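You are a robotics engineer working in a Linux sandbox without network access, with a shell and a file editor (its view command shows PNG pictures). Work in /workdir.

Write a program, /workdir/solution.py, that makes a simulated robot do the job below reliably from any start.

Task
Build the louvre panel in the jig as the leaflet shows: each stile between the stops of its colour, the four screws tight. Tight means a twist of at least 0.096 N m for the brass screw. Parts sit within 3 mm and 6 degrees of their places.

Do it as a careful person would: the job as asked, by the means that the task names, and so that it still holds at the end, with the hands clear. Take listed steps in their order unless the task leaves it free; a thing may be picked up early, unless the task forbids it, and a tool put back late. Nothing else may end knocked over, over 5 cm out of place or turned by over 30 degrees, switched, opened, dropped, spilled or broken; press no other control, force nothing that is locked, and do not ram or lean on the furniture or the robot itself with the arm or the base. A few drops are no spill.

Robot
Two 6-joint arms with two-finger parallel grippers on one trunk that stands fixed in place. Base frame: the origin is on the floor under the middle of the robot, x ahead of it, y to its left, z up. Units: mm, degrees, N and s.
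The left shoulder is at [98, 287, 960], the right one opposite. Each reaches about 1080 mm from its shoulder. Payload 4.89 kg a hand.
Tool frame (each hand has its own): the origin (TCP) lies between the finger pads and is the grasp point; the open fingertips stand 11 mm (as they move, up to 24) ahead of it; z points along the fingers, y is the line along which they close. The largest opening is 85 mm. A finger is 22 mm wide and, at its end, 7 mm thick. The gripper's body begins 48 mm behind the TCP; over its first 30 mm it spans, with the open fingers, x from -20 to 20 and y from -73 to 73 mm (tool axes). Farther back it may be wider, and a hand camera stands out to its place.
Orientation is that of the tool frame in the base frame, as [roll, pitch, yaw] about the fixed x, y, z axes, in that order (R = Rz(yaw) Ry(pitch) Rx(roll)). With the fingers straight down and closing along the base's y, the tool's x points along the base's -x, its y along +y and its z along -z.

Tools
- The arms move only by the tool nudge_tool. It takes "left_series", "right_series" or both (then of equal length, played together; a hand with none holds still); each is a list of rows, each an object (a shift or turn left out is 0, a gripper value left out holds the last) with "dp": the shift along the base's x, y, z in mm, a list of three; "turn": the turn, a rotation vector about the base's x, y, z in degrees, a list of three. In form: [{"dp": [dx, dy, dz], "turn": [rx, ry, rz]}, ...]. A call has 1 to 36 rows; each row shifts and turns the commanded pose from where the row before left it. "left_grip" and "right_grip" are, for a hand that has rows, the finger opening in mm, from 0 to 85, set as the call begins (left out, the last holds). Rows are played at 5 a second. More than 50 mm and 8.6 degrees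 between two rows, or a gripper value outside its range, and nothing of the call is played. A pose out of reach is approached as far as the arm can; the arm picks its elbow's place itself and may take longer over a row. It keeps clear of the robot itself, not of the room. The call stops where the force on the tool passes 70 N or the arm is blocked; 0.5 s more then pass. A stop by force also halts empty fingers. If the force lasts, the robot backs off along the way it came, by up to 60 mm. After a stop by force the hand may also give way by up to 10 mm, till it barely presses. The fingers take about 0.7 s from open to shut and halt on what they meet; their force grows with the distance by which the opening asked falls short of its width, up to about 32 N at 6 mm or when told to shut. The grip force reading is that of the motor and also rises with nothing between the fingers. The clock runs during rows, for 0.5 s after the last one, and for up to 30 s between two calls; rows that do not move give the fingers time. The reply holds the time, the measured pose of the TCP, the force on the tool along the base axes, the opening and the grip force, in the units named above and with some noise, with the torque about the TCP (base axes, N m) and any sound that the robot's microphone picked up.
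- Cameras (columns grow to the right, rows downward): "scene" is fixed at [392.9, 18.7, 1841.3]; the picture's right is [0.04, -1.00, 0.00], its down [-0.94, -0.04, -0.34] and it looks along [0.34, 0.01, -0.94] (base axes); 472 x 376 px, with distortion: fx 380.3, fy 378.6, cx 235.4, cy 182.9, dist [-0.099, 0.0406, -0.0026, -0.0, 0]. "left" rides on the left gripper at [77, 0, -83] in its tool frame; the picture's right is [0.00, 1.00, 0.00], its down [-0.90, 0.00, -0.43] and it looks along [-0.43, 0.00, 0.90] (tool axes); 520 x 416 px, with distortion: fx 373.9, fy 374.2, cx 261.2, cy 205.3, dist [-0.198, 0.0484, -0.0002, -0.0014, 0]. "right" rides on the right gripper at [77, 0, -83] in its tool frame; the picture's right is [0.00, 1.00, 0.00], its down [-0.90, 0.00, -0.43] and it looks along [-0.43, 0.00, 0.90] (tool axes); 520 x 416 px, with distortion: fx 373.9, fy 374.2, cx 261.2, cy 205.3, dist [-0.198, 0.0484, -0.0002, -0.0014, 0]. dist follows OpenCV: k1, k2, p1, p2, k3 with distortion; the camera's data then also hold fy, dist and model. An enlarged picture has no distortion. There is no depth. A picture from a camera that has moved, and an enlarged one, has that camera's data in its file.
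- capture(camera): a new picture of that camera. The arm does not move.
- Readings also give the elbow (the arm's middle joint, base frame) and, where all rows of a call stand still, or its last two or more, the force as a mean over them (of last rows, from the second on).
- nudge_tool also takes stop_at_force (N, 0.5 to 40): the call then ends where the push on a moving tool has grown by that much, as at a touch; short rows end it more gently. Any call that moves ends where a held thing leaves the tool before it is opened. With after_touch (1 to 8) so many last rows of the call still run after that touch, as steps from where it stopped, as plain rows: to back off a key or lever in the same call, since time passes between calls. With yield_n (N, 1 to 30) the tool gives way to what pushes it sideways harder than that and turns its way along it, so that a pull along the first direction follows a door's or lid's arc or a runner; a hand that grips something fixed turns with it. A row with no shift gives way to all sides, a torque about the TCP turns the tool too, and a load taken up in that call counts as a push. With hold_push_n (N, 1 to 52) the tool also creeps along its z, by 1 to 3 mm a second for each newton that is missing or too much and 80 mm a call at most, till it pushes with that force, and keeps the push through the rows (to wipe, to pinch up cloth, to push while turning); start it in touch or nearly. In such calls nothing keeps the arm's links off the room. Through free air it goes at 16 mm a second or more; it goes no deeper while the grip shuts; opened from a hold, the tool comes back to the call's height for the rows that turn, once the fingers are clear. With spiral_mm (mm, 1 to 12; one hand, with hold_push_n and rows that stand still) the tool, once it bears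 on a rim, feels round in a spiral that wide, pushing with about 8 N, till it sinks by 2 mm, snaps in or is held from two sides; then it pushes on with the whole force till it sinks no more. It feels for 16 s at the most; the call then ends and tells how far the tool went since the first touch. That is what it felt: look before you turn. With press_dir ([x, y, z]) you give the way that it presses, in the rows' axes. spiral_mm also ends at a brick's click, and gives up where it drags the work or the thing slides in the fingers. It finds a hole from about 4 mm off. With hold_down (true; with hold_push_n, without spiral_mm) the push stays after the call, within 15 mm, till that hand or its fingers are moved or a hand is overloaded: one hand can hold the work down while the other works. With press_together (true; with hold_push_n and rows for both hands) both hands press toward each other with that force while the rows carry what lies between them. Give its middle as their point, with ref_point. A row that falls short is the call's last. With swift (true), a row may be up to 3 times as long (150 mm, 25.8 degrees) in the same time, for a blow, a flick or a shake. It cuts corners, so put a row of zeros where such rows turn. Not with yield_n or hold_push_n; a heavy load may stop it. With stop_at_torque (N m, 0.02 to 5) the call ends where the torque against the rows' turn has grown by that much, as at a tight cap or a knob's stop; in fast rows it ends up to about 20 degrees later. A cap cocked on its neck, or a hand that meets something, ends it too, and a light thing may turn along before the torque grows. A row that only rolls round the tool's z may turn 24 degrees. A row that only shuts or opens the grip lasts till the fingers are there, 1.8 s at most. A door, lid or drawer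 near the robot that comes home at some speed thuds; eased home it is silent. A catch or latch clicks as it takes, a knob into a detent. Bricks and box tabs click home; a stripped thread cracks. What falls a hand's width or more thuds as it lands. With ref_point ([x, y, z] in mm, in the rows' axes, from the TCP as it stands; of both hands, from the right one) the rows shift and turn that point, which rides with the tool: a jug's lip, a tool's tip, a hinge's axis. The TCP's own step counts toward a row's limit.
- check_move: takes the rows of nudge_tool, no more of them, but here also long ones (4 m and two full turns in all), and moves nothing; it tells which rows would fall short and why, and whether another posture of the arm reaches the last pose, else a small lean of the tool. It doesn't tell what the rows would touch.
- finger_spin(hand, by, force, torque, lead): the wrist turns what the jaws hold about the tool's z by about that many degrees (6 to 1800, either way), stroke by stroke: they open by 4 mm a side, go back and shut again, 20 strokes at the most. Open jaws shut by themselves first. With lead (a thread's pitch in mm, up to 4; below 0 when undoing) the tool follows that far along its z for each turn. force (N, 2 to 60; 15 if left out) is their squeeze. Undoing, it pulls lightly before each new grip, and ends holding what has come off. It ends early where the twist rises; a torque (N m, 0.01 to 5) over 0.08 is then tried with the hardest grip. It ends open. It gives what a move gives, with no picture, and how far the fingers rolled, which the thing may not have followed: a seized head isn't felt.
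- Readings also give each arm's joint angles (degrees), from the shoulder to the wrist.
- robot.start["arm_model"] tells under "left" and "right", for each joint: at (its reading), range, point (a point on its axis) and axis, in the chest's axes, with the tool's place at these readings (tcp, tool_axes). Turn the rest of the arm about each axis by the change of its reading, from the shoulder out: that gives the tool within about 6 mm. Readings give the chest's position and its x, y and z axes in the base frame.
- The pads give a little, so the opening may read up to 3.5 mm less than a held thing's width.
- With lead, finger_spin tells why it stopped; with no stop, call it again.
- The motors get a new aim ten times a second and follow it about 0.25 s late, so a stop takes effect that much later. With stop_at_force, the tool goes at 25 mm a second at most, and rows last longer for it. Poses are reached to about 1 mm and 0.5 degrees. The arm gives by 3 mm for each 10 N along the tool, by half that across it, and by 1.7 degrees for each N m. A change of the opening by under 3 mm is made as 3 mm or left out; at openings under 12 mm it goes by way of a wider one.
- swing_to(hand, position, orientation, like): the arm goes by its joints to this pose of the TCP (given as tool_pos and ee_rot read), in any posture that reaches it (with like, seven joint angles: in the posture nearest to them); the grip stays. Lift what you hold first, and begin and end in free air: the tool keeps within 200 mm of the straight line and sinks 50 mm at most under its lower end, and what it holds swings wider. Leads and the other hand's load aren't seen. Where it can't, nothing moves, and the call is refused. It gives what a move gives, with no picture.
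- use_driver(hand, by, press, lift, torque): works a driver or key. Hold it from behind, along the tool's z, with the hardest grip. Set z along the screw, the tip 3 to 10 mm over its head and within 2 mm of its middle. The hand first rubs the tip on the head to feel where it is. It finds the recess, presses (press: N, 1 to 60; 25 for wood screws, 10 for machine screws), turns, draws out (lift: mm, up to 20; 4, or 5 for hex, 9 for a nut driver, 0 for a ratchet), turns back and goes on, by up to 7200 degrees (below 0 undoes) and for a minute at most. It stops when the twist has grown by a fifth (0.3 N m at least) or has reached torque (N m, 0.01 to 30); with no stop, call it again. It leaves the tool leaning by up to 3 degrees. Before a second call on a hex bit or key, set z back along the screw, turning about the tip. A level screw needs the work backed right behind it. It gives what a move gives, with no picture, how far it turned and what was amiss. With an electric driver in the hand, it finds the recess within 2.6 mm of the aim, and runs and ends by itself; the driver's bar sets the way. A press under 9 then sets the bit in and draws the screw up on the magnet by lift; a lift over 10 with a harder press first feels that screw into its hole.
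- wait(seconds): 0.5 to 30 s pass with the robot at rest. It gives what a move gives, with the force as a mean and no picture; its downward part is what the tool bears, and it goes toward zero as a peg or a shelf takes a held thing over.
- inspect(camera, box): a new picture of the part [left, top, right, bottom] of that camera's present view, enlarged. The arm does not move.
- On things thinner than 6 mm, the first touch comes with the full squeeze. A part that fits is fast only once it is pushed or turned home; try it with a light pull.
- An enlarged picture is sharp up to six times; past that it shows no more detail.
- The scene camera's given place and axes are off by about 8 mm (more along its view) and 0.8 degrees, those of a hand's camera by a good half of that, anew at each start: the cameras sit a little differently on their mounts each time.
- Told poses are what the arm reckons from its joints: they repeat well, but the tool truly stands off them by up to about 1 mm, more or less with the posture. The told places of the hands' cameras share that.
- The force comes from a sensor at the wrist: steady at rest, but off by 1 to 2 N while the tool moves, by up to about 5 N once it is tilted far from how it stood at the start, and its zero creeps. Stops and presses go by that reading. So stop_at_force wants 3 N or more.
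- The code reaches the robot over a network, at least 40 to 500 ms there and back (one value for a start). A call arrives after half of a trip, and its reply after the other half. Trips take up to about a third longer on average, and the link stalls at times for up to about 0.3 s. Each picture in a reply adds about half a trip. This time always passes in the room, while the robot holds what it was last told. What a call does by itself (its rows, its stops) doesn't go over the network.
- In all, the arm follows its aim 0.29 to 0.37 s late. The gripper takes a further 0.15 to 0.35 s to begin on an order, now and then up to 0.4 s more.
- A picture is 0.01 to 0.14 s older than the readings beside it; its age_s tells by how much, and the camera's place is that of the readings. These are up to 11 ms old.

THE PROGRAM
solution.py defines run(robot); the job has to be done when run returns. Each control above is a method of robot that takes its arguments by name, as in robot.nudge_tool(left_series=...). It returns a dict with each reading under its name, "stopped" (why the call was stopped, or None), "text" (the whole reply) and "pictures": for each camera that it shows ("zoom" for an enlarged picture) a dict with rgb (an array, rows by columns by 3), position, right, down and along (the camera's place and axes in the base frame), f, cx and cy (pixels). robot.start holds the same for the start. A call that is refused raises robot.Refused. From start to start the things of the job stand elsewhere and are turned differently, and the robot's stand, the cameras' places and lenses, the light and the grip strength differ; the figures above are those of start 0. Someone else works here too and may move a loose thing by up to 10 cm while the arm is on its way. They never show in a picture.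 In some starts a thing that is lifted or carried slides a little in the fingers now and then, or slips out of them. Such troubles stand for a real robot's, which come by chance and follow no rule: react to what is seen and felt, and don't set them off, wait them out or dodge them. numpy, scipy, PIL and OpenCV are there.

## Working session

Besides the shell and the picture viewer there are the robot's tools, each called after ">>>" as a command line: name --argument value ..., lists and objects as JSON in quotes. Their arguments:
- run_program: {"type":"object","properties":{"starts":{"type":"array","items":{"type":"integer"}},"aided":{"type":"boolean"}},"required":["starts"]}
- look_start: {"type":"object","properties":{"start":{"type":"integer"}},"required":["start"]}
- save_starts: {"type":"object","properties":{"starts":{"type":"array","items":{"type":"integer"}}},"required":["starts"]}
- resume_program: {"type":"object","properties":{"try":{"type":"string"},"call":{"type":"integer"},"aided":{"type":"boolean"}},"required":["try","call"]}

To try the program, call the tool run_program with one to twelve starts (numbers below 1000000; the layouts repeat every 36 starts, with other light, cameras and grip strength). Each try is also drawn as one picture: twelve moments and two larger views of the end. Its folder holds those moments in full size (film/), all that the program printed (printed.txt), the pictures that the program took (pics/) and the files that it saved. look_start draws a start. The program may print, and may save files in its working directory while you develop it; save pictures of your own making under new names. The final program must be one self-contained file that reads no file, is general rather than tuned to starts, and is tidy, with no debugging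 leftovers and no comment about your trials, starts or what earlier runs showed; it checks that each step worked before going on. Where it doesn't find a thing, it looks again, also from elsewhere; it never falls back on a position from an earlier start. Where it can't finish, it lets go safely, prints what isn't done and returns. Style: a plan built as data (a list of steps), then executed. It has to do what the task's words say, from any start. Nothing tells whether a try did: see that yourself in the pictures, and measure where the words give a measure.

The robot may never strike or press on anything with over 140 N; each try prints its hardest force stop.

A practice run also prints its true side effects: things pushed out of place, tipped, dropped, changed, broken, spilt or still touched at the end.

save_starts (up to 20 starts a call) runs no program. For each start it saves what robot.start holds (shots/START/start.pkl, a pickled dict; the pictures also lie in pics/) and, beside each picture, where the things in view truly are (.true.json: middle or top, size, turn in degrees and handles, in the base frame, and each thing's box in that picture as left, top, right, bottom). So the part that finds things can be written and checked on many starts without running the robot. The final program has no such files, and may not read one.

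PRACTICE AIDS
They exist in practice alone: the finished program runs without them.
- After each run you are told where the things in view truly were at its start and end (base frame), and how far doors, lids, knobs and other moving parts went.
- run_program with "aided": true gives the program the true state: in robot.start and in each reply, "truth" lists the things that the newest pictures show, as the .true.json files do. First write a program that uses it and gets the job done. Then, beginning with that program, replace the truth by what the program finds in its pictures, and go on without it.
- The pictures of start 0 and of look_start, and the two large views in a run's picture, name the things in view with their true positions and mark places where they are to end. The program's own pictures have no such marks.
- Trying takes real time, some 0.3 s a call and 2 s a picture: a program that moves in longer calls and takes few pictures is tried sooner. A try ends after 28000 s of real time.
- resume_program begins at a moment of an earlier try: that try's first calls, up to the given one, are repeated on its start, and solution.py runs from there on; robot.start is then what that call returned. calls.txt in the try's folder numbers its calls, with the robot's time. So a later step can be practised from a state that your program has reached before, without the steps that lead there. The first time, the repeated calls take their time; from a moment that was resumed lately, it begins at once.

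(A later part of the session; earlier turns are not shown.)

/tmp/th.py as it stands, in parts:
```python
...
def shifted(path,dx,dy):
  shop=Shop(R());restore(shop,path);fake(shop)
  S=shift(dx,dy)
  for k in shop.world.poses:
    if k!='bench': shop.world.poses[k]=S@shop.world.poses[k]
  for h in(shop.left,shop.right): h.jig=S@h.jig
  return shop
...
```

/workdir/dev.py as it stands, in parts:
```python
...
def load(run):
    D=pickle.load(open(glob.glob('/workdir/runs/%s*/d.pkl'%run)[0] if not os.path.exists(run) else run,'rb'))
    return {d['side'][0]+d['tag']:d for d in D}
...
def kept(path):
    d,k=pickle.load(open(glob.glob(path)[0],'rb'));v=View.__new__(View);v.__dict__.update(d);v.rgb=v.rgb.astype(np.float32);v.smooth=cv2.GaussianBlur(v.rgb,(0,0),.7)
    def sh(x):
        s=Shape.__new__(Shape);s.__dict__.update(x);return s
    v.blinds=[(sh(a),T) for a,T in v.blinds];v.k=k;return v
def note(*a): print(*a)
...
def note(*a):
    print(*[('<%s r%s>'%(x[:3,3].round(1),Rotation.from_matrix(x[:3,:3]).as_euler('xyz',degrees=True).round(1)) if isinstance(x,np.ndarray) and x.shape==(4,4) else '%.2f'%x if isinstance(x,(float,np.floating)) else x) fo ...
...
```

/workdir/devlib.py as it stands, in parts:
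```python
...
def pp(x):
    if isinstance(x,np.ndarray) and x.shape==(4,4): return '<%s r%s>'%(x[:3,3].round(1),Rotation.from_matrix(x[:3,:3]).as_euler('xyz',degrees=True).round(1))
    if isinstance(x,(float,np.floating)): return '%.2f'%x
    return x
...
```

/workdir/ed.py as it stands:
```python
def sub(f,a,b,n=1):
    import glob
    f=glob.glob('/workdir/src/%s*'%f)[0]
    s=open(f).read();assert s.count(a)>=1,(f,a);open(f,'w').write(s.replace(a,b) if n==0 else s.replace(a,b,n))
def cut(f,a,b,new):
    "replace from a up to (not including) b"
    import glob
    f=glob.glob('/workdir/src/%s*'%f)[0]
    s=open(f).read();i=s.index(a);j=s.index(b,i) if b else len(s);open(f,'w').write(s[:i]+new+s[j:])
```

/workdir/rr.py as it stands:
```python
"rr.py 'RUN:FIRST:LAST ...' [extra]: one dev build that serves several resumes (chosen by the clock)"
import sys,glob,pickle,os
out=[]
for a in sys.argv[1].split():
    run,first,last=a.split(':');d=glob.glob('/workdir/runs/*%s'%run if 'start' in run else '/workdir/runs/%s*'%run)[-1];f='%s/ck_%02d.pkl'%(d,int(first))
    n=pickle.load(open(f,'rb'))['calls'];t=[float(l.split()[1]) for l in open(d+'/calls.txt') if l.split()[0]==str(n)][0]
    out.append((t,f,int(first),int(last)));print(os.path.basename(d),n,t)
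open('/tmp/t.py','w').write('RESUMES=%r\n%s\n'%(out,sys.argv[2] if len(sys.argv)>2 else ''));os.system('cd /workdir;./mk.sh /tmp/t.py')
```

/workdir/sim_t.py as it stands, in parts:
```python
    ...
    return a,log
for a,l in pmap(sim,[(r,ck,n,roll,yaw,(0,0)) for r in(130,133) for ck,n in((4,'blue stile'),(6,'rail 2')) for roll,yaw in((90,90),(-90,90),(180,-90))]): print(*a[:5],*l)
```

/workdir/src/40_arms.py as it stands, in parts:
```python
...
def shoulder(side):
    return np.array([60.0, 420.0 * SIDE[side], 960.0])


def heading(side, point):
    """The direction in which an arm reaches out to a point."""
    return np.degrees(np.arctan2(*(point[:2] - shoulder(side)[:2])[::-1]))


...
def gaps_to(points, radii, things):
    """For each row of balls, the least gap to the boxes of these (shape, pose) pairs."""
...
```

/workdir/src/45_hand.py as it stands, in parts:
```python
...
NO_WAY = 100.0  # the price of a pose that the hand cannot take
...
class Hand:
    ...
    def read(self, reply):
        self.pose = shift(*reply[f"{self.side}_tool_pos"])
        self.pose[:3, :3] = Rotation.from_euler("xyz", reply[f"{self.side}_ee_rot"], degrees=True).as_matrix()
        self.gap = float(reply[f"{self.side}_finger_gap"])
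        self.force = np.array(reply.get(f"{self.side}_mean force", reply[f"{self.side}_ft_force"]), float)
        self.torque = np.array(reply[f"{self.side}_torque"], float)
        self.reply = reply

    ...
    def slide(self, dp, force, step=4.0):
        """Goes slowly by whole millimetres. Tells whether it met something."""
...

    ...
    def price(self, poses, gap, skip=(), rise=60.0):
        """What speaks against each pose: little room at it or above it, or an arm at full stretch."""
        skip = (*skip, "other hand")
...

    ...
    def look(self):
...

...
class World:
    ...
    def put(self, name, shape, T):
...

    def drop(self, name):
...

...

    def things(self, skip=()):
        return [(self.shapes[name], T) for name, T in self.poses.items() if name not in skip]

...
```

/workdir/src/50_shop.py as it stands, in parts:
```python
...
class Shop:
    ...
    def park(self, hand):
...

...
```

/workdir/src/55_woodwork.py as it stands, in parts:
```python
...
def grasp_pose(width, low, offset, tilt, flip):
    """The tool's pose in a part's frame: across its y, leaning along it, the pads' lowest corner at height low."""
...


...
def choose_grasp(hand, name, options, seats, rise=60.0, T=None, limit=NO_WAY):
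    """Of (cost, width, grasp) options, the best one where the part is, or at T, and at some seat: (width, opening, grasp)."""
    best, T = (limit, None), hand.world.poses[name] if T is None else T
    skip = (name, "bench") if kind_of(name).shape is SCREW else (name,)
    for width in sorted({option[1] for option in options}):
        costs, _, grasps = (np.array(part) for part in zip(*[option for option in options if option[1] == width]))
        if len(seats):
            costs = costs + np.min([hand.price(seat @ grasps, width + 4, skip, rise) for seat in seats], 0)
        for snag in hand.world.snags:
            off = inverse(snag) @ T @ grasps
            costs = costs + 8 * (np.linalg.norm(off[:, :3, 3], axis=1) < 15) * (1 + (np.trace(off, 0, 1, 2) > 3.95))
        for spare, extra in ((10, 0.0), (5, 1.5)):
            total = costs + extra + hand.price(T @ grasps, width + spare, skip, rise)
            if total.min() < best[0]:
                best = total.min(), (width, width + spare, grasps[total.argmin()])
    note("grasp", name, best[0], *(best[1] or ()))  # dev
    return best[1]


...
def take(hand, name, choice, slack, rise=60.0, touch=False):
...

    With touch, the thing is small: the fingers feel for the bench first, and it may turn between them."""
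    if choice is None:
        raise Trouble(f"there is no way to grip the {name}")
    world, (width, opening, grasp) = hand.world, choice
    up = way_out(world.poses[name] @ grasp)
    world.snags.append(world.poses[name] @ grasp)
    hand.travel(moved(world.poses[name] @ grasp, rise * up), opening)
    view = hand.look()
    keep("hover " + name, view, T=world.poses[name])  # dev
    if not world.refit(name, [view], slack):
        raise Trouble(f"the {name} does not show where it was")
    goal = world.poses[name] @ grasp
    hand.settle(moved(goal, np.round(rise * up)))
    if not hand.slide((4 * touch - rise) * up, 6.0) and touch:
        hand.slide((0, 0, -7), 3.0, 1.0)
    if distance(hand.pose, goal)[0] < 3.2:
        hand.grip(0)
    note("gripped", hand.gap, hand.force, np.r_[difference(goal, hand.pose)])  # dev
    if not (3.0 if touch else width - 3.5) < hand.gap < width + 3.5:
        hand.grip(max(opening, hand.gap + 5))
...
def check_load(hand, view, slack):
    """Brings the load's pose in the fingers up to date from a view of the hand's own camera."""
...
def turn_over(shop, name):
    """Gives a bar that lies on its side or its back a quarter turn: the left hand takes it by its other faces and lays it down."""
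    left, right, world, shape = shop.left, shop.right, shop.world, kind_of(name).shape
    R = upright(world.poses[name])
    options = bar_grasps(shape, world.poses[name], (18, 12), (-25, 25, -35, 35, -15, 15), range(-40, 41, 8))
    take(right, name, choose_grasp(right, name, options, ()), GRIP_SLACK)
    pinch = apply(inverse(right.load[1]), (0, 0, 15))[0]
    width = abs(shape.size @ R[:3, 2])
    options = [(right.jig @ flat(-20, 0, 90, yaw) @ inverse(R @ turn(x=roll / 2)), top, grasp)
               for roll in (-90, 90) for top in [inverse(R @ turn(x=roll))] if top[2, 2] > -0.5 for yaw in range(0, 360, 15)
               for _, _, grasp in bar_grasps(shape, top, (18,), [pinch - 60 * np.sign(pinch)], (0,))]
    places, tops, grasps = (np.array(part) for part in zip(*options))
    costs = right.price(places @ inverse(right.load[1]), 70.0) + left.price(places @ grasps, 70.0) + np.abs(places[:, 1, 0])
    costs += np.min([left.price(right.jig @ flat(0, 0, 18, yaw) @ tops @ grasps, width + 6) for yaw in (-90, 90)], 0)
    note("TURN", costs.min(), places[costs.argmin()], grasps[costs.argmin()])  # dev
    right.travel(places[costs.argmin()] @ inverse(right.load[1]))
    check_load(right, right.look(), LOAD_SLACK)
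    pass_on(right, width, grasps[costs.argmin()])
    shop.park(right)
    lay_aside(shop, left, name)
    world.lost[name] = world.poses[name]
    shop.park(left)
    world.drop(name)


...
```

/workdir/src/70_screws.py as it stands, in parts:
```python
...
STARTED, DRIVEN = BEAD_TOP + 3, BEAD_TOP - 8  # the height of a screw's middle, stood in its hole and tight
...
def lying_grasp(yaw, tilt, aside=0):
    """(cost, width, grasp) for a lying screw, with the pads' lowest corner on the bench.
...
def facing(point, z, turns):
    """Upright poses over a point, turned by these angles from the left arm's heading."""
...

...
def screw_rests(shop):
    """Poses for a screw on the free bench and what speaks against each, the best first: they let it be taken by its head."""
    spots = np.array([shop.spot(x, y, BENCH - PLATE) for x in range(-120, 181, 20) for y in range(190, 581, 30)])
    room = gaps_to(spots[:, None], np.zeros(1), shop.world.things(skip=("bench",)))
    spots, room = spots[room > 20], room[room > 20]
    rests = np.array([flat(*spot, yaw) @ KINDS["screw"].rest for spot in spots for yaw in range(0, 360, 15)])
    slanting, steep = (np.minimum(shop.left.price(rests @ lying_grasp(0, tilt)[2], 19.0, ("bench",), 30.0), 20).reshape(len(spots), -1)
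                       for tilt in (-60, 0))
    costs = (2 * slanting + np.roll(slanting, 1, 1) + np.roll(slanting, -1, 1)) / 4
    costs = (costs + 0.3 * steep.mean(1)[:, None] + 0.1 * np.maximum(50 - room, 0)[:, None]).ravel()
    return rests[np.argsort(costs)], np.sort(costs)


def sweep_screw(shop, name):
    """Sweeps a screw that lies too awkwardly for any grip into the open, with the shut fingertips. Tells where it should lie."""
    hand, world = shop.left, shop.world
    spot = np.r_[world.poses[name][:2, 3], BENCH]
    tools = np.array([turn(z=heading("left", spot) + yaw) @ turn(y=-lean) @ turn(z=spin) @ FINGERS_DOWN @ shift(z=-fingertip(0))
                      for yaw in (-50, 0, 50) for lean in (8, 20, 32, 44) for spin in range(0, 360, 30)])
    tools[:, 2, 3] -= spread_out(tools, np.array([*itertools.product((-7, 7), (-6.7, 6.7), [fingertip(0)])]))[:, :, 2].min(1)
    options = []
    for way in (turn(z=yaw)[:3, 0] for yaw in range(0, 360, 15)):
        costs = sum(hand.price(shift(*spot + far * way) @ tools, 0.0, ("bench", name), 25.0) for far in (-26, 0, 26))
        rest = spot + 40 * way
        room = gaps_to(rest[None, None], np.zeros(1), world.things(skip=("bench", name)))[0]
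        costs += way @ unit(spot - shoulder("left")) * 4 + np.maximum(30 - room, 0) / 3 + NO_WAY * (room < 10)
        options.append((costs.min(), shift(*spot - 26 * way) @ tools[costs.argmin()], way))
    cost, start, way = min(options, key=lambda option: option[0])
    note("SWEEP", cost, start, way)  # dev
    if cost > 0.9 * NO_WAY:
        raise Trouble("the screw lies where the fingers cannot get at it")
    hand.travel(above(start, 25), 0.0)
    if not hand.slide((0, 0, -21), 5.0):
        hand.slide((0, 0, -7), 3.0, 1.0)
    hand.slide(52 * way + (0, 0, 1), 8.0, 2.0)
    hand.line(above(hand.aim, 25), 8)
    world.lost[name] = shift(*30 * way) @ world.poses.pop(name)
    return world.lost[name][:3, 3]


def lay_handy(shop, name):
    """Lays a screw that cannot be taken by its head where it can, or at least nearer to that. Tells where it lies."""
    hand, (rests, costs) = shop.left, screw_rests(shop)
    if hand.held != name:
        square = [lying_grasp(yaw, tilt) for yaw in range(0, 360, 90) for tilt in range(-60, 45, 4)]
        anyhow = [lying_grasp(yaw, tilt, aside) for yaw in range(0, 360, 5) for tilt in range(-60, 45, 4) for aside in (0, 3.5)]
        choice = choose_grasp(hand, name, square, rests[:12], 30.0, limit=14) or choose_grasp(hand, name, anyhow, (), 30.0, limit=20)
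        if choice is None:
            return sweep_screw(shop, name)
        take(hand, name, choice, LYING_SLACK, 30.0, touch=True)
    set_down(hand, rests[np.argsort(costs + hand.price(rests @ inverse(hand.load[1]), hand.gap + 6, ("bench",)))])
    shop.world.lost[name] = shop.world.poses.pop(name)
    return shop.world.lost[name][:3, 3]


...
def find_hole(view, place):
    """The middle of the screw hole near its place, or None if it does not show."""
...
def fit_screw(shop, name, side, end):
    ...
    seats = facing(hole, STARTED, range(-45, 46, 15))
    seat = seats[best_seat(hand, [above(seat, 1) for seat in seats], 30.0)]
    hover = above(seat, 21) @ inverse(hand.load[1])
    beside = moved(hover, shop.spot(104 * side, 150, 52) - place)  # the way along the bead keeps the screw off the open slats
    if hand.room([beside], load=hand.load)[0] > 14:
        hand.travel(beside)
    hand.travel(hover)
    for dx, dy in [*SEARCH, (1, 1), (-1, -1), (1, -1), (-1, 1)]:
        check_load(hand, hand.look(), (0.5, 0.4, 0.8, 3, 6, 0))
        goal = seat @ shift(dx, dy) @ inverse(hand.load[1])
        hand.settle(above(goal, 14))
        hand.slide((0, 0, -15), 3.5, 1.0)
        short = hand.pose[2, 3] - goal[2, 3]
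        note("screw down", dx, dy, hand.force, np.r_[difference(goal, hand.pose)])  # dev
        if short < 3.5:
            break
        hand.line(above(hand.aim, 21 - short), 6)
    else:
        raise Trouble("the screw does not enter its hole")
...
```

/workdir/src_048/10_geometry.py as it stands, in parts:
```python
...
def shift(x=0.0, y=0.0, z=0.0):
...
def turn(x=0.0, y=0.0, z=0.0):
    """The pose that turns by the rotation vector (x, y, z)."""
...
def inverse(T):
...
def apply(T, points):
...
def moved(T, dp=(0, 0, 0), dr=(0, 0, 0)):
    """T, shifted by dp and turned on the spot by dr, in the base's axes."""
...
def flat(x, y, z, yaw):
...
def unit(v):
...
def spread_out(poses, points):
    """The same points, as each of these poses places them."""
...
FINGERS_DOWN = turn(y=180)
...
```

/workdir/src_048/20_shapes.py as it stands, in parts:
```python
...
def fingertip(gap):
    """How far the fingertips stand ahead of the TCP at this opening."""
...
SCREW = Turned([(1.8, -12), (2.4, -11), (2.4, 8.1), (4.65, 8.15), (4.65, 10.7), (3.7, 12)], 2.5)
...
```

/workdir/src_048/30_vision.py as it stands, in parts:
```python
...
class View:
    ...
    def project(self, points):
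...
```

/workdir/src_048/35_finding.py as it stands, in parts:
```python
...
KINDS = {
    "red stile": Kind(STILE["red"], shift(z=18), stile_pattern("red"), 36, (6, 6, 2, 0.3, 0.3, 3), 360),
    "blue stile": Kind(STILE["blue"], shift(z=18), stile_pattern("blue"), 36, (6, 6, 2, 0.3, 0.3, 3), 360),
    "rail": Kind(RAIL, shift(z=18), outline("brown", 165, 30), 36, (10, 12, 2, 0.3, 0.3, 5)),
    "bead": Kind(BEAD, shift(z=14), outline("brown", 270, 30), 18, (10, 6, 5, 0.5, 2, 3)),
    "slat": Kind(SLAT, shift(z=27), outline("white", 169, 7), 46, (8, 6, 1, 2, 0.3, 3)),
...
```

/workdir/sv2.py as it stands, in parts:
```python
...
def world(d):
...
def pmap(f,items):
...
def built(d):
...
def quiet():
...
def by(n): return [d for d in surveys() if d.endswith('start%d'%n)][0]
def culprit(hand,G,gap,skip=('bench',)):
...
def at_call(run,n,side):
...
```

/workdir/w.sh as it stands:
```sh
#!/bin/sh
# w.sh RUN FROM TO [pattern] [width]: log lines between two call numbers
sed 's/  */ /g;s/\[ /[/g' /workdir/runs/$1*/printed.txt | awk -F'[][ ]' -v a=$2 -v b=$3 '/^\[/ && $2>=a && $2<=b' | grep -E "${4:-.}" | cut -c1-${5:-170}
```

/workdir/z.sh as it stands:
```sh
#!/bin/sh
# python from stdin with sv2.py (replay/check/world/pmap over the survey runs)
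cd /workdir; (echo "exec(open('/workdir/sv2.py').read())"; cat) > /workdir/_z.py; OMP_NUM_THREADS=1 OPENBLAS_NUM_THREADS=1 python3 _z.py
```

```bash
cd /workdir && sed -i 's/for r in(130,133)/for r in(128,133,114)/' sim_t.py && ./z.sh < sim_t.py 2>&1 | tail -20 | sed 's/array//g;s/  */ /g' | cut -c1-200
```

```text
128 4 blue stile 90 90 ('TURN', 0.9, '<[ 807.2 -100.6 842. ] r[ 45. 0. -165.]>') (([-19.8]), ([[ 1., 57., 53., 97., 47., 160.]]), ([[ 15., 59., 61., 146., 52., 39.]])) 0
128 4 blue stile -90 90 ('TURN', 0.7, '<[ 807.2 -100.6 842. ] r[-45. 0. -0.]>') (([23.5]), ([[ -0., 46., 80., 126., 45., 0.]]), ([[ 14., 63., 49., 126., 47., 19.]])) 0
128 4 blue stile 180 -90 ('TURN', 0.6, '<[ 807.2 -100.6 842. ] r[-135. 0. -0.]>') (([23.6]), ([[ -0., 45., 80., 125., 45., -0.]]), ([[ 14., 63., 49., 126., 47., 20.]])) 90
128 6 rail 2 90 90 ('TURN', 0.9, '<[ 807.2 -100.6 842. ] r[ 45. 0. -165.]>') (([-19.8]), ([[ 1., 57., 53., 97., 47., 160.]]), ([[ 15., 59., 61., 146., 52., 39.]])) 0
128 6 rail 2 -90 90 ('TURN', 0.7, '<[ 807.2 -100.6 842. ] r[-45. 0. -0.]>') (([23.5]), ([[ -0., 46., 80., 126., 45., 0.]]), ([[ 14., 63., 49., 126., 47., 19.]])) 0
128 6 rail 2 180 -90 ('TURN', 0.6, '<[ 807.2 -100.6 842. ] r[-135. 0. -0.]>') (([23.6]), ([[ -0., 45., 80., 125., 45., -0.]]), ([[ 14., 63., 49., 126., 47., 20.]])) 90
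133 4 blue stile 90 90 ('TURN', 0.0, '<[807.8 49.6 842. ] r[ 45. 0. -179.9]>') (([-19.8]), ([[ 11., 59., 58., 127., 46., -165.]]), ([[ 4., 54., 63., 121., 45., 5.]])) 0
133 4 blue stile -90 90 ('TURN', 0.0, '<[807.8 49.6 842. ] r[-45. 0. 0.1]>') (([23.5]), ([[ 12., 52., 70., 134., 46., 16.]]), ([[ 4., 54., 63., 121., 45., 5.]])) 0
133 4 blue stile 180 -90 ('TURN', 0.0, '<[807.8 49.6 842. ] r[ 135. 0. -179.9]>') (([-19.4]), ([[ 11., 52., 70., 134., 46., -164.]]), ([[ 4., 47., 80., 130., 45., 6.]])) 90
133 6 rail 2 90 90 ('TURN', 0.0, '<[807.8 49.6 842. ] r[ 45. 0. -179.9]>') (([-19.8]), ([[ 11., 59., 58., 127., 46., -165.]]), ([[ 4., 54., 63., 121., 45., 5.]])) 0
133 6 rail 2 -90 90 ('TURN', 0.0, '<[807.8 49.6 842. ] r[-45. 0. 0.1]>') (([23.5]), ([[ 12., 52., 70., 134., 46., 16.]]), ([[ 4., 54., 63., 121., 45., 5.]])) 0
133 6 rail 2 180 -90 ('TURN', 0.0, '<[807.8 49.6 842. ] r[ 135. 0. -179.9]>') (([-19.4]), ([[ 11., 52., 70., 134., 46., -164.]]), ([[ 4., 47., 80., 130., 45., 6.]])) 90
114 4 blue stile 90 90 ('TURN', 0.0, '<[758.7 49.2 842. ] r[ 45. 0. 179.9]>') (([-19.8]), ([[ 11., 52., 70., 134., 46., -164.]]), ([[ 4., 49., 75., 127., 45., 5.]])) 0
114 4 blue stile -90 90 ('TURN', 0.0, '<[758.7 49.2 842. ] r[-45. 0. -0.1]>') (([23.5]), ([[ 12., 47., 81., 140., 46., 17.]]), ([[ 4., 49., 75., 127., 45., 5.]])) 0
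114 4 blue stile 180 -90 ('TURN', 0.0, '<[758.7 49.2 842. ] r[-135. 0. -0.1]>') (([23.6]), ([[ 12., 47., 81., 140., 46., 17.]]), ([[ 4., 49., 75., 128., 45., 5.]])) 90
114 6 rail 2 90 90 ('TURN', 0.0, '<[758.7 49.2 842. ] r[ 45. 0. 179.9]>') (([-19.8]), ([[ 11., 52., 70., 134., 46., -164.]]), ([[ 4., 49., 75., 127., 45., 5.]])) 0
114 6 rail 2 -90 90 ('TURN', 0.0, '<[758.7 49.2 842. ] r[-45. 0. -0.1]>') (([23.5]), ([[ 12., 47., 81., 140., 46., 17.]]), ([[ 4., 49., 75., 127., 45., 5.]])) 0
114 6 rail 2 180 -90 ('TURN', 0.0, '<[758.7 49.2 842. ] r[-135. 0. -0.1]>') (([23.6]), ([[ 12., 47., 81., 140., 46., 17.]]), ([[ 4., 49., 75., 128., 45., 5.]])) 90
```

```bash
cd /workdir && python3 - <<'E'
from ed import *
cut('55','''    pinch = apply(inverse(right.load[1])''','''    note("TURN"''','''    pinch, width = apply(inverse(right.load[1]), (0, 0, 15))[0], abs(shape.size @ R[:3, 2])
    options = [(right.jig @ flat(-20, 0, 90, yaw) @ inverse(R @ turn(x=roll / 2)),
                R @ turn(x=roll) @ grasp_pose(width, 0, pinch - np.copysign(60, pinch), 0, flip))
               for roll in (-90, 90) if (R @ turn(x=roll))[2, 2] > -0.5 for yaw in range(0, 360, 15) for flip in (0, 180)]
    places, grasps = (np.array(part) for part in zip(*options))
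    costs = right.price(places @ inverse(right.load[1]), 70.0) + left.price(places @ grasps, 70.0) + (places @ grasps)[:, 0, 0]
''')
E
./z.sh < sim_t.py 2>&1 | tail -20 | sed 's/array//g;s/  */ /g' | cut -c1-200 | awk 'NR%3!=2'
```

```text
128 4 blue stile 90 90 ('TURN', -1.0, '<[ 807.2 -100.6 842. ] r[ 45. 0. -165.]>') (([23.5]), ([[ 1., 57., 53., 97., 47., 160.]]), ([[ 17., 52., 75., 155., 53., 42.]])) 0
128 4 blue stile 180 -90 ('TURN', -1.0, '<[ 807.2 -100.6 842. ] r[-135. 0. -0.]>') (([24.1]), ([[ -0., 45., 80., 125., 45., -0.]]), ([[ 14., 63., 49., 126., 47., 19.]])) 90
128 6 rail 2 90 90 ('TURN', -1.0, '<[ 807.2 -100.6 842. ] r[ 45. 0. -165.]>') (([23.5]), ([[ 1., 57., 53., 97., 47., 160.]]), ([[ 17., 52., 75., 155., 53., 42.]])) 0
128 6 rail 2 180 -90 ('TURN', -1.0, '<[ 807.2 -100.6 842. ] r[-135. 0. -0.]>') (([24.1]), ([[ -0., 45., 80., 125., 45., -0.]]), ([[ 14., 63., 49., 126., 47., 19.]])) 90
133 4 blue stile 90 90 ('TURN', -1.0, '<[807.8 49.6 842. ] r[ 45. 0. -179.9]>') (([23.5]), ([[ 11., 59., 58., 127., 46., -165.]]), ([[ 4., 46., 80., 130., 45., 6.]])) 0
133 4 blue stile 180 -90 ('TURN', -1.0, '<[807.8 49.6 842. ] r[-135. 0. 0.1]>') (([24.1]), ([[ 11., 58., 58., 126., 46., 15.]]), ([[ 4., 46., 80., 130., 45., 6.]])) 90
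133 6 rail 2 90 90 ('TURN', -1.0, '<[807.8 49.6 842. ] r[ 45. 0. -179.9]>') (([23.5]), ([[ 11., 59., 58., 127., 46., -165.]]), ([[ 4., 46., 80., 130., 45., 6.]])) 0
133 6 rail 2 180 -90 ('TURN', -1.0, '<[807.8 49.6 842. ] r[-135. 0. 0.1]>') (([24.1]), ([[ 11., 58., 58., 126., 46., 15.]]), ([[ 4., 46., 80., 130., 45., 6.]])) 90
114 4 blue stile 90 90 ('TURN', -1.0, '<[758.7 49.2 842. ] r[ 45. 0. 179.9]>') (([23.5]), ([[ 11., 52., 70., 134., 46., -164.]]), ([[ 4., 41., 90., 135., 45., 6.]])) 0
114 4 blue stile 180 -90 ('TURN', -1.0, '<[758.7 49.2 842. ] r[-135. 0. -0.1]>') (([24.1]), ([[ 12., 47., 81., 140., 46., 17.]]), ([[ 4., 49., 75., 127., 45., 5.]])) 90
114 6 rail 2 90 90 ('TURN', -1.0, '<[758.7 49.2 842. ] r[ 45. 0. 179.9]>') (([23.5]), ([[ 11., 52., 70., 134., 46., -164.]]), ([[ 4., 41., 90., 135., 45., 6.]])) 0
114 6 rail 2 180 -90 ('TURN', -1.0, '<[758.7 49.2 842. ] r[-135. 0. -0.1]>') (([24.1]), ([[ 12., 47., 81., 140., 46., 17.]]), ([[ 4., 49., 75., 127., 45., 5.]])) 90
```

```bash
cd /workdir && python3 - <<'E'
from ed import *
sub('55','''    shop.park(left)
    world.drop(name)
''','''    shop.park(left)
''')
cut('70','''    tools = np.array([turn(z=heading("left", spot) + yaw)''','''    note("SWEEP"''','''    tools = np.array([turn(z=heading("left", spot) + yaw) @ turn(y=-lean) @ turn(z=spin) @ FINGERS_DOWN @ shift(z=-fingertip(0))
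                      for yaw in (-50, 0, 50) for lean in (8, 20, 32, 44) for spin in range(0, 360, 30)])
    tools[:, 2, 3] -= spread_out(tools, np.array([*itertools.product((-11, 11), (-7, 7), [fingertip(0)])]))[:, :, 2].min(1)
    options = []
    for yaw, aside in itertools.product(range(0, 360, 15), (0, -6, 6)):
        way, middle = turn(z=yaw)[:3, 0], spot + aside * turn(z=yaw)[:3, 1]
        room = gaps_to((spot + 40 * way)[None, None], np.zeros(1), world.things(skip=("bench", name)))[0]
        if room > 10:
            costs = np.max([hand.price(shift(*middle + far * way) @ tools, 0.0, ("bench", name), 25.0) for far in range(-26, 27, 13)], 0)
            costs += way @ unit(spot - shoulder("left")) * 4 + max(30 - room, 0) / 3 + abs(aside) * (0.2 + np.abs(tools[:, :3, 0] @ way))
            starts = shift(*middle - 26 * way) @ tools
            costs += world.qualms(starts) + spread_out(tools, np.array([(0, 0, fingertip(0))]))[:, 0, 2] / 2
            options.append((costs.min(), starts[costs.argmin()], way))
    cost, start, way = min(options, key=lambda option: option[0], default=(NO_WAY, None, None))
''')
cut('55','''        for snag in hand.world.snags:''','''        for spare, extra''','''        costs = costs + hand.world.qualms(T @ grasps)
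''')
sub('45','''    def things(self, skip=()):''','''    def qualms(self, poses):
        """What speaks against each tool pose for being like one that has failed."""
        offs = [inverse(snag) @ poses for snag in self.snags]
        return sum(8 * (np.linalg.norm(off[:, :3, 3], axis=1) < 15) * (1 + (np.trace(off, 0, 1, 2) > 3.95)) for off in offs)

    def things(self, skip=()):''')
sub('70','''    hand.slide(52 * way + (0, 0, 1), 8.0, 2.0)
''','''    if hand.slide(52 * way + (0, 0, 1), 8.0, 2.0) or hand.pose[2, 3] > start[2, 3] + 3:
        world.snags.append(start)
''')
E
./z.sh <<'E'
for xy in((949,80),(940,79)):
    shop=shifted('/workdir/runs/048_start109/ck_17.pkl',0,0);h=shop.left;W=shop.world
    T=flat(*xy,740,178)@KINDS['screw'].rest
    h.look=lambda:None;W.refit=lambda *a:True;h.rest=lambda *a:None;h.force=np.zeros(3)
    def grip(o): h.gap=24 if o==0 and h.gap<50 else o
    h.grip=grip
    for k in range(3):
        W.put('screw 3',SCREW,T);t0=time.time();lay_handy(shop,'screw 3');T=W.lost['screw 3'];print(pp(T),time.time()-t0)
E
```

```text
[754 0] grasp screw 3 14
[754 0] grasp screw 3 20
[754 0] SWEEP -0.56 <[966.4  76.2 765. ] r[-160.     0.  -110.9]> [-0.97  0.26  0.  ]
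<[920.   87.8 743.4] r[  0.  83. 178.]> 19.749974250793457
[754 0] grasp screw 3 5.24 9.00 19.00 <[-20.7   0.   18.7] r[180.  47. 180.]>Traceback (most recent call last):
  File "/workdir/_z.py", line 9, in <module>
    W.put('screw 3',SCREW,T);t0=time.time();lay_handy(shop,'screw 3');T=W.lost['screw 3'];print(pp(T),time.time()-t0)
                                            ~~~~~~~~~^^^^^^^^^^^^^^^^
  File "/workdir/src/70_screws.py", line 151, in lay_handy
    take(hand, name, choice, LYING_SLACK, 30.0, touch=True)
    ~~~~^^^^^^^^^^^^^^^^^^^^^^^^^^^^^^^^^^^^^^^^^^^^^^^^^^^
  File "/workdir/src/55_woodwork.py", line 62, in take
    keep("hover " + name, view, T=world.poses[name])  # dev
    ~~~~^^^^^^^^^^^^^^^^^^^^^^^^^^^^^^^^^^^^^^^^^^^^
  File "<string>", line 28, in keep
AttributeError: 'NoneType' object has no attribute '__dict__'. Did you mean: '__dir__'?
```

```bash
cd /workdir; ./w.sh 048_start114 130 165 'refit rail|gripped|grasp|TROU|found rail' 130; echo; ./w.sh 048_start127 148 190 'load|gripped|grasp|TROU|set down' 130 | head -8; echo; ./w.sh 048_start140 96 120 'refit|TROU|found red' 130; echo; ./w.sh 048_start109 244 266 'refit|TROU|found slat 2' 130;echo; ./w.sh 048_start125 845 866 'load|BACK|TROU' 170; echo; ./w.sh 048_start133 490 530 'slid|pushed|MISS|TROU' 150;  for d in runs/048*; do grep 'screw down\|STANDS' $d/printed.txt | awk '/screw down/{n++; l=$5","$6} /STANDS/{if(n)printf "%d(%s) ",n,l; n=0} END{print ""}'; done
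```

```text
[135 239] refit rail 1 1.00 1.00 <[854.7 -422. 757.9] r[0. 0. 170.7]> [-0.65 0.71 -1.18 -0.01 -0. -0.01]
[135 239] grasp rail 1 1.00 30.00 40.00 <[-2.2 0. 18. ] r[180. -8. -0.]>
[139 246] refit rail 1 0.85 0.79 <[854.9 -422.5 758.3] r[-0. 0.1 170.6]> [0.13 -0.43 0.29 -0.01 -0.08 -0.08]
[140 250] gripped 40.30 [-0.9 0. 1.2] [0.37 0.21 17.2 -0.41 -0.03 0.24]
[143 253] TROUBLE fit the left rail the fingers did not close on the rail 1 None None
[155 270] found rail 1 <[815.4 -460.1 759.3] r[-0. 0. 167.9]>
[155 270] found rail 2 <[735.7 -531.1 757.1] r[0.1 -0. 175.6]>
[158 277] refit rail 1 0.96 0.94 <[815.4 -459.6 757.8] r[0. 0. 168.]> [0.03 0.45 -1.53 -0.02 -0.01 0.09]
[158 277] grasp rail 1 1.00 30.00 40.00 <[-2.2 0. 18. ] r[180. -8. -0.]>
[162 284] refit rail 1 0.98 0.95 <[815.6 -460.1 758. ] r[-0. 0. 167.9]> [0.15 -0.5 0. -0. -0.04 -0.11]
[165 290] gripped 29.90 [-0.04 -0.57 0.25] [0.19 0.7 0.5 -0.25 0.26 0.25]

[152 312] load 30.00 1.00 1.00 [-0.12 -0. 0.54 0.01 0.59 0.01]
[160 327] load 30.00 1.00 1.00 [0.27 0.02 -1.44 -0.01 -1.71 -0.01]
[161 327] TROUBLE fit the left rail the rail 1 cannot be brought to its place as it is held None None
[176 364] set down rail 1 [0.9 -1.1 -0.8] <[807.7 1.1 789.5] r[-180. -5.9 -90. ]> [0.51 -0.31 0.95 0. -0.18 0.09]
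[190 393] grasp rail 1 1.70 30.00 40.00 <[2.2 0. 18. ] r[180. -8. 180.]>

[98 189] refit red stile 0.90 0.79 <[806.8 -166.7 758.4] r[0.1 -0. -1.9]> [-0.3 0.32 -0.44 0.07 0.01 0.01]
[102 197] refit red stile 0.58 0.05 <[807.2 -163.1 758.1] r[-0. 0. -1.9]> [0.35 3.59 0.06 -0.01 0.01 0.06]
[103 197] TROUBLE lay the red stile the red stile does not show where it was None None
[115 215] found red stile <[742.8 -160.9 758.5] r[0. -0. -1.9]>
[118 226] refit red stile 0.88 0.78 <[742.6 -160.8 758.4] r[0.1 -0. -1.9]> [-0.21 0.09 -0.07 0.09 0.03 0.03]

[248 492] refit slat 2 0.77 0.22 <[788.2 281.1 766.7] r[-0.4 -0. 173.4]> [-6.82 0.56 -0.16 -0.02 0. 0.06]
[249 492] TROUBLE slide in slat 2 the slat 2 is not where it was None None
[255 504] refit blue stile 0.94 0.88 <[919. -101.8 769.9] r[0. -0. 89.9]> [-0.04 -0.26 -0.08 0.01 0.01 0.04]
[255 504] refit red stile 0.83 0.64 <[737.7 -100.6 770.6] r[-0. 0. -90.1]> [-0.21 -0.45 0.62 0.02 0.01 -0.01]
[265 521] found slat 2 <[795.2 280.7 766.9] r[-0.4 -0. 173.4]>

[849 1571] load 42.10 0.97 0.94 [0.36 0.15 -0.02 -0.1 0.25 0.01]
[852 1579] BACK [0.8 -2.6 -1.7] [0.01 -0.01 0.18] [2.59 -0.21 -220. ] [0.32 0.37 53.56 -0.26 0.15 0.25]
[854 1580] TROUBLE put the driver back the driver does not go into its place None None
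[859 1585] load 42.10 0.95 0.90 [-0.02 0.04 -0.03 -0.02 -0.06 -0.08]
[862 1598] BACK [2.7 -0.8 2.2] [0.12 -0.2 0.15] [2.59 -0.21 -220. ] [0.28 -0.1 0.03 -0.09 -0.89 0.17]

[497 944] slid 25.26 [-0.8 -0.3 0.7] [-0.04 -0.15 0.02]
[502 955] pushed [-0.61 1.25 -4.56] [-1. 1.7 1.6]
[507 964] MISS slat 6 [0.44 0.59 0.35 0.33] [-0.43 -8.51 8.53 -0.43 -8.04 8.1 ]
[508 964] TROUBLE slide in slat 6 the slat is not home None None
[514 972] MISS slat 6 [0.66 0.4 0.35 0.43] [-0. 0.39 -0.34 -0. 0.07 -0.06]
[517 978] pushed [-0.49 1.45 -2.96] [-1.6 1.8 2.2]
[521 983] MISS slat 6 [0.61 0.47 0.37 0.35] [0. 0.45 -0.38 0. 0.46 -0.43]
[522 985] DONE 12 slide in slat 6 tries 1 cpu 28.66
8(2,0) 9(1,1) 1(0,0) 
1(0,0) 1(0,0) 1(0,0) 1(0,0) 
1(0,0) 1(0,0) 1(0,0) 1(0,0) 
1(0,0) 1(0,0) 1(0,0) 1(0,0) 
3(1,0) 1(0,0) 1(0,0) 1(0,0) 
1(0,0) 1(0,0) 1(0,0) 1(0,0) 
3(1,0) 4(0,1) 3(1,0) 
3(1,0) 3(1,0) 4(0,1) 1(0,0) 

3(1,0) 1(0,0) 1(0,0) 1(0,0) 
6(0,0) 3(1,0) 2(-1,0) 2(-1,0) 
8(2,0) 1(0,0) 1(0,0) 1(0,0) 
```

```bash
cd /workdir && sed -n '/^def kept/,/^def [a-j,l-z]/p' dev.py | head -20; cat > /tmp/h.py <<'E'
exec(open('/workdir/dev.py').read().split('def kept')[1].split('\ndef ')[0].join(['def kept','']))
quiet()
def one(d):
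    out=[];shop=shifted(d+'/ck_15.pkl',0,0);h=shop.left
    L=open(d+'/printed.txt').read().split('\n');downs={int(l[1:].split()[0]):l for l in L if 'screw down' in l}
    hole=None;first=True
    for f in sorted(glob.glob(d+'/v*_hole_*')+glob.glob(d+'/v*_load_screw*')):
        n=int(os.path.basename(f)[1:5]);v=kept(f)
        places=[apply(h.jig,(95*s,70*e,44)) for s in(1,-1) for e in(-1,1)]
        if 'hole' in f:
            place=min(places,key=lambda p:np.linalg.norm(v.project(p[None])[0]-(260,180)));hole=find_hole(v,place);first=True;continue
        T=pickle.load(open(f,'rb'))[1]['T'];m=min([k for k in downs if k>n],default=None)
        if m is None or hole is None: continue
        h2=find_hole(v,place)
        short=float(downs[m].split('[')[-1].split()[2]);tool,_=at_call(os.path.basename(d),m-1,'left');tip=apply(tool@inverse(v.tool)@T,(0,0,-12))
        if first: out.append([d[-3:],os.path.basename(f)[17],None if h2 is None else (h2-hole)[:2].round(1)]);first=False
        out[-1].append(('OK' if short<3.5 else 'x')+str((tip-hole)[:2].round(1)))
    return out
for o in pmap(one,[d for d in sorted(glob.glob('/workdir/runs/048*')) if '130' not in d]):
    for l in o: print(*l)
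E
./z.sh < /tmp/h.py | sed 's/  */ /g;s/\[ /[/g'
```

```text
def kept(path):
    d,k=pickle.load(open(glob.glob(path)[0],'rb'));v=View.__new__(View);v.__dict__.update(d);v.rgb=v.rgb.astype(np.float32);v.smooth=cv2.GaussianBlur(v.rgb,(0,0),.7)
    def sh(x):
        s=Shape.__new__(Shape);s.__dict__.update(x);return s
    v.blinds=[(sh(a),T) for a,T in v.blinds];v.k=k;return v
def note(*a): print(*a)
109 1 [1.9 -2. ] x[-0.1 -0.2] x[-0.1 0.6] x[0.3 -1.2] x[0.8 0. ] x[-0.7 -0.5] x[0.4 -0.3] x[-0.4 1.9] OK[1. -1.6]
109 2 [2.9 0.9] x[0.4 -0.3] x[-0.9 0.6] x[0.8 -0.1] x[0.5 1.2] x[-0.3 -1.1] x[0. 0.3] x[-1.9 0.6] x[1.8 -0.6] OK[1.8 0.4]
109 4 [1.1 0.4] OK[0.8 0.6]
111 1 [0.1 -0.6] OK[-0.2 -0. ]
111 2 [0.2 -0.7] OK[0.2 -0.4]
111 3 [-0.3 0.2] OK[0.5 -0.1]
111 4 [-0.3 0.2] OK[0. 0.3]
114 1 [1. -0.5] OK[0. -0.2]
114 2 [1.1 -0.8] OK[-0.5 -0.3]
114 3 [-0.3 -0.6] OK[-0. 0.2]
114 4 [0.3 0.4] OK[0.1 -0.3]
124 1 [0.9 -0.5] OK[0.6 -0. ]
124 2 [0.7 -0.3] OK[0.4 -0.2]
124 3 [0.3 0.4] OK[-0.1 -0.2]
124 4 [0.2 0.2] OK[-0.5 -0.1]
125 1 [0.5 -1.3] x[0.3 0.5] x[-0.4 1.3] OK[0.6 -1.1]
125 2 [0.9 -0.5] OK[0.6 0.6]
125 3 [0.4 0.5] OK[0.3 0.1]
125 4 [0.5 0.6] OK[-0.2 -0.2]
127 1 [0.6 -0.4] OK[0.6 0.3]
127 2 [0.5 -0.6] OK[0.4 0.5]
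127 3 [0.1 -0. ] OK[0.1 0.2]
127 4 [0.5 0.3] OK[0.2 0.7]
128 1 [1.1 -1.5] x[-0.5 -0.4] x[-0.1 1.1] OK[0.7 -1.1]
128 2 [1.7 -0.1] x[0.3 -0.1] x[-0.2 1.1] x[0.6 -0.3] OK[1.1 0.2]
128 3 [1.2 -1.5] x[-0. -0.4] x[-0.3 1.3] OK[0.6 -0.9]
129 1 [1.2 -1.4] x[-0.4 0.2] x[-0.1 1.2] OK[0.7 -0.7]
129 2 [1.4 -1.2] x[0.5 0.1] x[-0.5 0.8] OK[0.8 -0.9]
129 3 [1.1 -1.1] x[-0.5 -0.4] x[-1. 0.6] x[-0.4 -1. ] OK[1.1 0.1]
129 4 [1.2 0.6] OK[0.1 -0.4]
133 1 [1. -0.8] x[-0.6 0.4] x[-1.5 0.1] OK[0.7 -1. ]
133 2 [1.2 -0.1] OK[0. -0.2]
133 3 [-0.4 0.9] OK[-0.1 0.2]
133 4 [-0.2 -1.2] OK[0.3 -0.4]
140 1 [1.4 -0.6] x[-0.1 0.1] x[-0.3 0.2] x[1.6 1. ] x[-0.3 0.7] x[0.1 -1.6] OK[0.5 -0.1]
140 2 [1.7 -0.4] x[-0.4 0.1] x[-1.1 -0.9] OK[1. 0.1]
140 3 [-0. 0.4] x[0.4 0.2] OK[-0.9 0.3]
140 4 [-0.1 0.1] x[0.4 0.6] OK[-1. -0.3]
141 1 [1.8 -1.8] x[-0.4 0. ] x[0.2 1.3] x[-0.2 -1. ] x[0.6 0.5] x[-1.4 -0.5] x[-0.5 0.7] x[-0.4 1.9] OK[0.8 -1.6]
141 2 [1.8 1.1] OK[0.3 0.2]
141 3 [2.3 -0.6] OK[-0.3 0.2]
141 4 [1.2 0.6] OK[0.1 0.3]
```

```bash
cd /workdir && python3 - <<'E'
from ed import *
sub('70','''        check_load(hand, hand.look(), (0.5, 0.4, 0.8, 3, 6, 0))
        goal = seat @ shift(dx, dy) @ inverse(hand.load[1])
''','''        view = hand.look()
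        check_load(hand, view, (0.5, 0.4, 0.8, 3, 6, 0))
        seen = find_hole(view, hole)  # seen in one picture, the hole and the screw share most of the camera's error
        goal = moved(seat @ shift(dx, dy), 0 if seen is None else 0.7 * (seen - hole)) @ inverse(hand.load[1])
''')
E
time ./z.sh < sim_b.py | grep -v TAKEN | cut -c1-250; ./z.sh < sim_d.py | tail -8 | cut -c1-200; python3 rr.py "048_start130:3:5 048_start124:4:6 048_start109:15:19 048_start128:18:19" "TRIES=6"
```

```text
57 [976.0, 384.0] -92 ((10.2), 9.0, 19.0) ([40, 220], 15) ((0.0), 9.0, 19.0) ([60, 250], 120) ((0.0), 9.0, 19.0) ([40, 220], -165) ((0.0), 9.0, 19.0) ([40, 250], 60) ((0.0), 9.0, 19.0) ([60, 220], 0)
64 g0 h3 h2 h1 h2
65 g2 h3 h2 h1 h2
66 g1 h1 h1 h1 h2
67 g2 h3 h2 h1 h2
68 g1 h3 h2 h2 h2
69 g2 h3 h2 h1 h2
70 g0 h1 h1 h2 h2
71 g1 h1 h1 h1 h2
048_start130 95 185.9
048_start124 135 269.3
048_start109 602 1202.7
048_start128 681 1249.9
real	2m8.285s
user	4m7.232s
sys	0m2.392s
```

```bash
cd /workdir && ./z.sh <<'E'
quiet();shop=built(by(57));h=shop.left;W=shop.world
rests,costs=screw_rests(shop);print(costs[:8],[(apply(inverse(h.jig),r[:3,3])[:2].round(),round(np.degrees(np.arctan2(r[1,2],r[0,2])))) for r in rests[:4]])
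place=apply(h.jig,(-95,70,44));seats=facing(place,STARTED,range(-45,46,15))
for tilt in(60,56,52,48):
    g=lying_grasp(0,-tilt)[2];print(tilt,h.price(np.array(seats)@g,13.,('bench',),30.),h.price(rests[:4]@g,19.,('bench',),30.),culprit(h,rests[0]@g,19.))
print({k:apply(inverse(h.jig),T[:3,3]).round() for k,T in W.poses.items() if k in('comb','screw block','tool block','driver')},W.poses.keys())
E
```

```text
[17.44 18.93 19.11 19.35 21.53 21.53 21.53 21.53] [(array([100., 460.]), -105), (array([ 80., 460.]), -105), (array([-40., 430.]), -90), (array([160., 490.]), -105)]
60 [1.52 1.52 1.52 1.52 1.51 1.1  1.33] [1.29 1.08 1.66 6.85] (3.6905345916748047, 'screw block', 'hand')
56 [2.06 2.06 2.06 2.06 2.06 1.4  1.67] [  0.08   0.     1.16 114.39] (7.726470947265625, 'screw block', 'hand')
52 [5.99 5.99 5.99 5.99 5.99 1.7  4.75] [  0.13   1.2    0.62 114.09] (7.5807037353515625, 'hand driver', 'arm')
48 [9.77 9.77 9.77 9.77 9.77 4.59 9.38] [113.8  113.8    0.07 113.89] (-2.1818809509277344, 'hand driver', 'arm')
{'driver': array([  3., 501., 214.]), 'tool block': array([-38., 494., -12.]), 'comb': array([-51., 294., -12.]), 'screw block': array([102., 300., -12.])} dict_keys(['bench', 'jig', 'wall', 'leaflet', 'driver', 'tool block', 'hand driver', 'comb', 'screw block', 'red stile', 'blue stile', 'rail 1', 'rail 2', 'bead 1', 'bead 2', 'slat 1', 'slat 2', 'slat 3', 'slat 4', 'slat 5', 'slat 6'])
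```

```bash
cd /workdir && python3 - <<'E'
from ed import *
sub('70','''    costs = (2 * slanting + np.roll(slanting, 1, 1) + np.roll(slanting, -1, 1)) / 4
''','''    costs = slanting + (np.roll(slanting, 1, 1) + np.roll(slanting, -1, 1)) / 4
''')
sub('70','''        choice = choose_grasp(hand, name, square, rests[:12], 30.0, limit=14) or choose_grasp(hand, name, anyhow, (), 30.0, limit=20)
''','''        choice = (choose_grasp(hand, name, square, rests[costs < costs[0] + 8][:12], 30.0, limit=14)
                  or choose_grasp(hand, name, anyhow, (), 30.0, limit=20))
''')
E
./z.sh < sim_b.py > /tmp/o; grep -v TAKEN /tmp/o | cut -c1-250;  awk '{print gsub(/\(\(/,"")}' /tmp/o | sort | uniq -c; python3 rr.py "048_start130:3:5 048_start124:4:6 048_start109:15:19 048_start128:18:19" "TRIES=6"
```

```text
      4 1
     24 2
      5 3
048_start130 95 185.9
048_start124 135 269.3
048_start109 602 1202.7
048_start128 681 1249.9
```

>>> resume_program --try "048_start130" --call 95 --aided true

```text
start 130: the program ran to its end; ended at 678 s after 227 calls; force stops 0; side effects: none; picture: runs/049_start130/film.png
truly, at the start (base frame, mm): red-tipped stile middle [771.0, -312.0, 758.0], turned 4.0 degrees; louvre rail middle [873.0, -640.0, 758.0], turned 20.0 degrees; cover bead middle [799.0, -168.0, 756.0], turned 179.0 degrees; blue-tipped stile middle [844.0, -382.0, 758.0], turned 0.0 degrees; louvre rail middle [705.0, -710.0, 758.0], turned -5.0 degrees; cover bead middle [919.0, -490.0, 752.0], turned -175.0 degrees; louvre slat middle [725.0, 293.0, 767.0], turned 0.0 degrees; louvre slat middle [728.0, 261.0, 767.0], turned 0.0 degrees; louvre slat middle [731.0, 230.0, 767.0], turned 0.0 degrees; louvre slat middle [734.0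, 198.0, 767.0], turned 0.0 degrees; louvre slat middle [737.0, 166.0, 767.0], turned 0.0 degrees; louvre slat middle [740.0, 134.0, 767.0], turned 0.0 degrees; brass screw middle [893.0, 286.0, 756.0], turned -81.0 degrees; brass screw middle [901.0, 237.0, 756.0], turned -81.0 degrees; brass screw middle [909.0, 187.0, 756.0], turned -81.0 degrees; brass screw middle [917.0, 138.0, 756.0], turned -81.0 degrees
truly, at the end (base frame, mm): red-tipped stile middle [688.0, -100.0, 770.0], turned -90.0 degrees; louvre rail middle [873.0, -640.0, 758.0], turned 20.0 degrees; cover bead middle [757.0, -578.0, 746.0], turned 105.0 degrees; blue-tipped stile middle [868.0, -100.0, 770.0], turned -90.0 degrees; louvre rail middle [705.0, -710.0, 758.0], turned -5.0 degrees; cover bead middle [919.0, -490.0, 752.0], turned -175.0 degrees; louvre slat middle [725.0, 293.0, 767.0], turned 0.0 degrees; louvre slat middle [728.0, 261.0, 767.0], turned 0.0 degrees; louvre slat middle [731.0, 230.0, 767.0], turned 0.0 degrees; louvre slat middle [734.0, 198.0, 767.0], turned 0.0 degrees; louvre slat middle [737.0, 166.0, 767.0], turned 0.0 degrees; louvre slat middle [740.0, 134.0, 767.0], turned 0.0 degrees; brass screw middle [893.0, 286.0, 756.0], turned -81.0 degrees; brass screw middle [901.0, 237.0, 756.0], turned -81.0 degrees; brass screw middle [909.0, 187.0, 756.0], turned -81.0 degrees; brass screw middle [917.0, 138.0, 756.0], turned -81.0 degrees
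```

>>> resume_program --try "048_start124" --call 135 --aided true

```text
start 124: the program ran to its end; ended at 460 s after 90 calls; force stops 0; side effects: none; picture: runs/050_start124/film.png
truly, at the start (base frame, mm): red-tipped stile middle [771.0, -162.0, 758.0], turned 0.0 degrees; louvre rail middle [883.0, -454.0, 758.0], turned -91.0 degrees; cover bead middle [780.0, -289.0, 754.0], turned 3.0 degrees; blue-tipped stile middle [819.0, -228.0, 758.0], turned 0.0 degrees; louvre rail middle [804.0, -576.0, 758.0], turned 26.0 degrees; cover bead middle [783.0, -350.0, 754.0], turned 3.0 degrees; louvre slat middle [729.0, 425.0, 767.0], turned 110.0 degrees; louvre slat middle [730.0, 393.0, 767.0], turned 90.0 degrees; louvre slat middle [730.0, 361.0, 767.0], turned 110.0 degrees; louvre slat middle [731.0, 329.0, 767.0], turned 90.0 degrees; louvre slat middle [731.0, 297.0, 767.0], turned 110.0 degrees; louvre slat middle [732.0, 265.0, 767.0], turned 90.0 degrees; brass screw middle [935.0, 438.0, 756.0], turned -103.0 degrees; brass screw middle [923.0, 389.0, 756.0], turned -103.0 degrees; brass screw middle [912.0, 340.0, 756.0], turned -103.0 degrees; brass screw middle [868.0, 232.0, 743.0], turned 132.0 degrees
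truly, at the end (base frame, mm): red-tipped stile middle [688.0, 50.0, 770.0], turned -90.0 degrees; louvre rail middle [778.0, 170.0, 770.0], turned 90.0 degrees; cover bead middle [780.0, -289.0, 754.0], turned 3.0 degrees; blue-tipped stile middle [868.0, 50.0, 770.0], turned -90.0 degrees; louvre rail middle [804.0, -576.0, 758.0], turned 26.0 degrees; cover bead middle [783.0, -350.0, 754.0], turned 3.0 degrees; louvre slat middle [729.0, 425.0, 767.0], turned 110.0 degrees; louvre slat middle [730.0, 393.0, 767.0], turned 90.0 degrees; louvre slat middle [730.0, 361.0, 767.0], turned 110.0 degrees; louvre slat middle [731.0, 329.0, 767.0], turned 90.0 degrees; louvre slat middle [731.0, 297.0, 767.0], turned 110.0 degrees; louvre slat middle [732.0, 265.0, 767.0], turned 90.0 degrees; brass screw middle [935.0, 438.0, 756.0], turned -103.0 degrees; brass screw middle [923.0, 389.0, 756.0], turned -103.0 degrees; brass screw middle [912.0, 340.0, 756.0], turned -103.0 degrees; brass screw middle [868.0, 232.0, 743.0], turned 132.0 degrees
```

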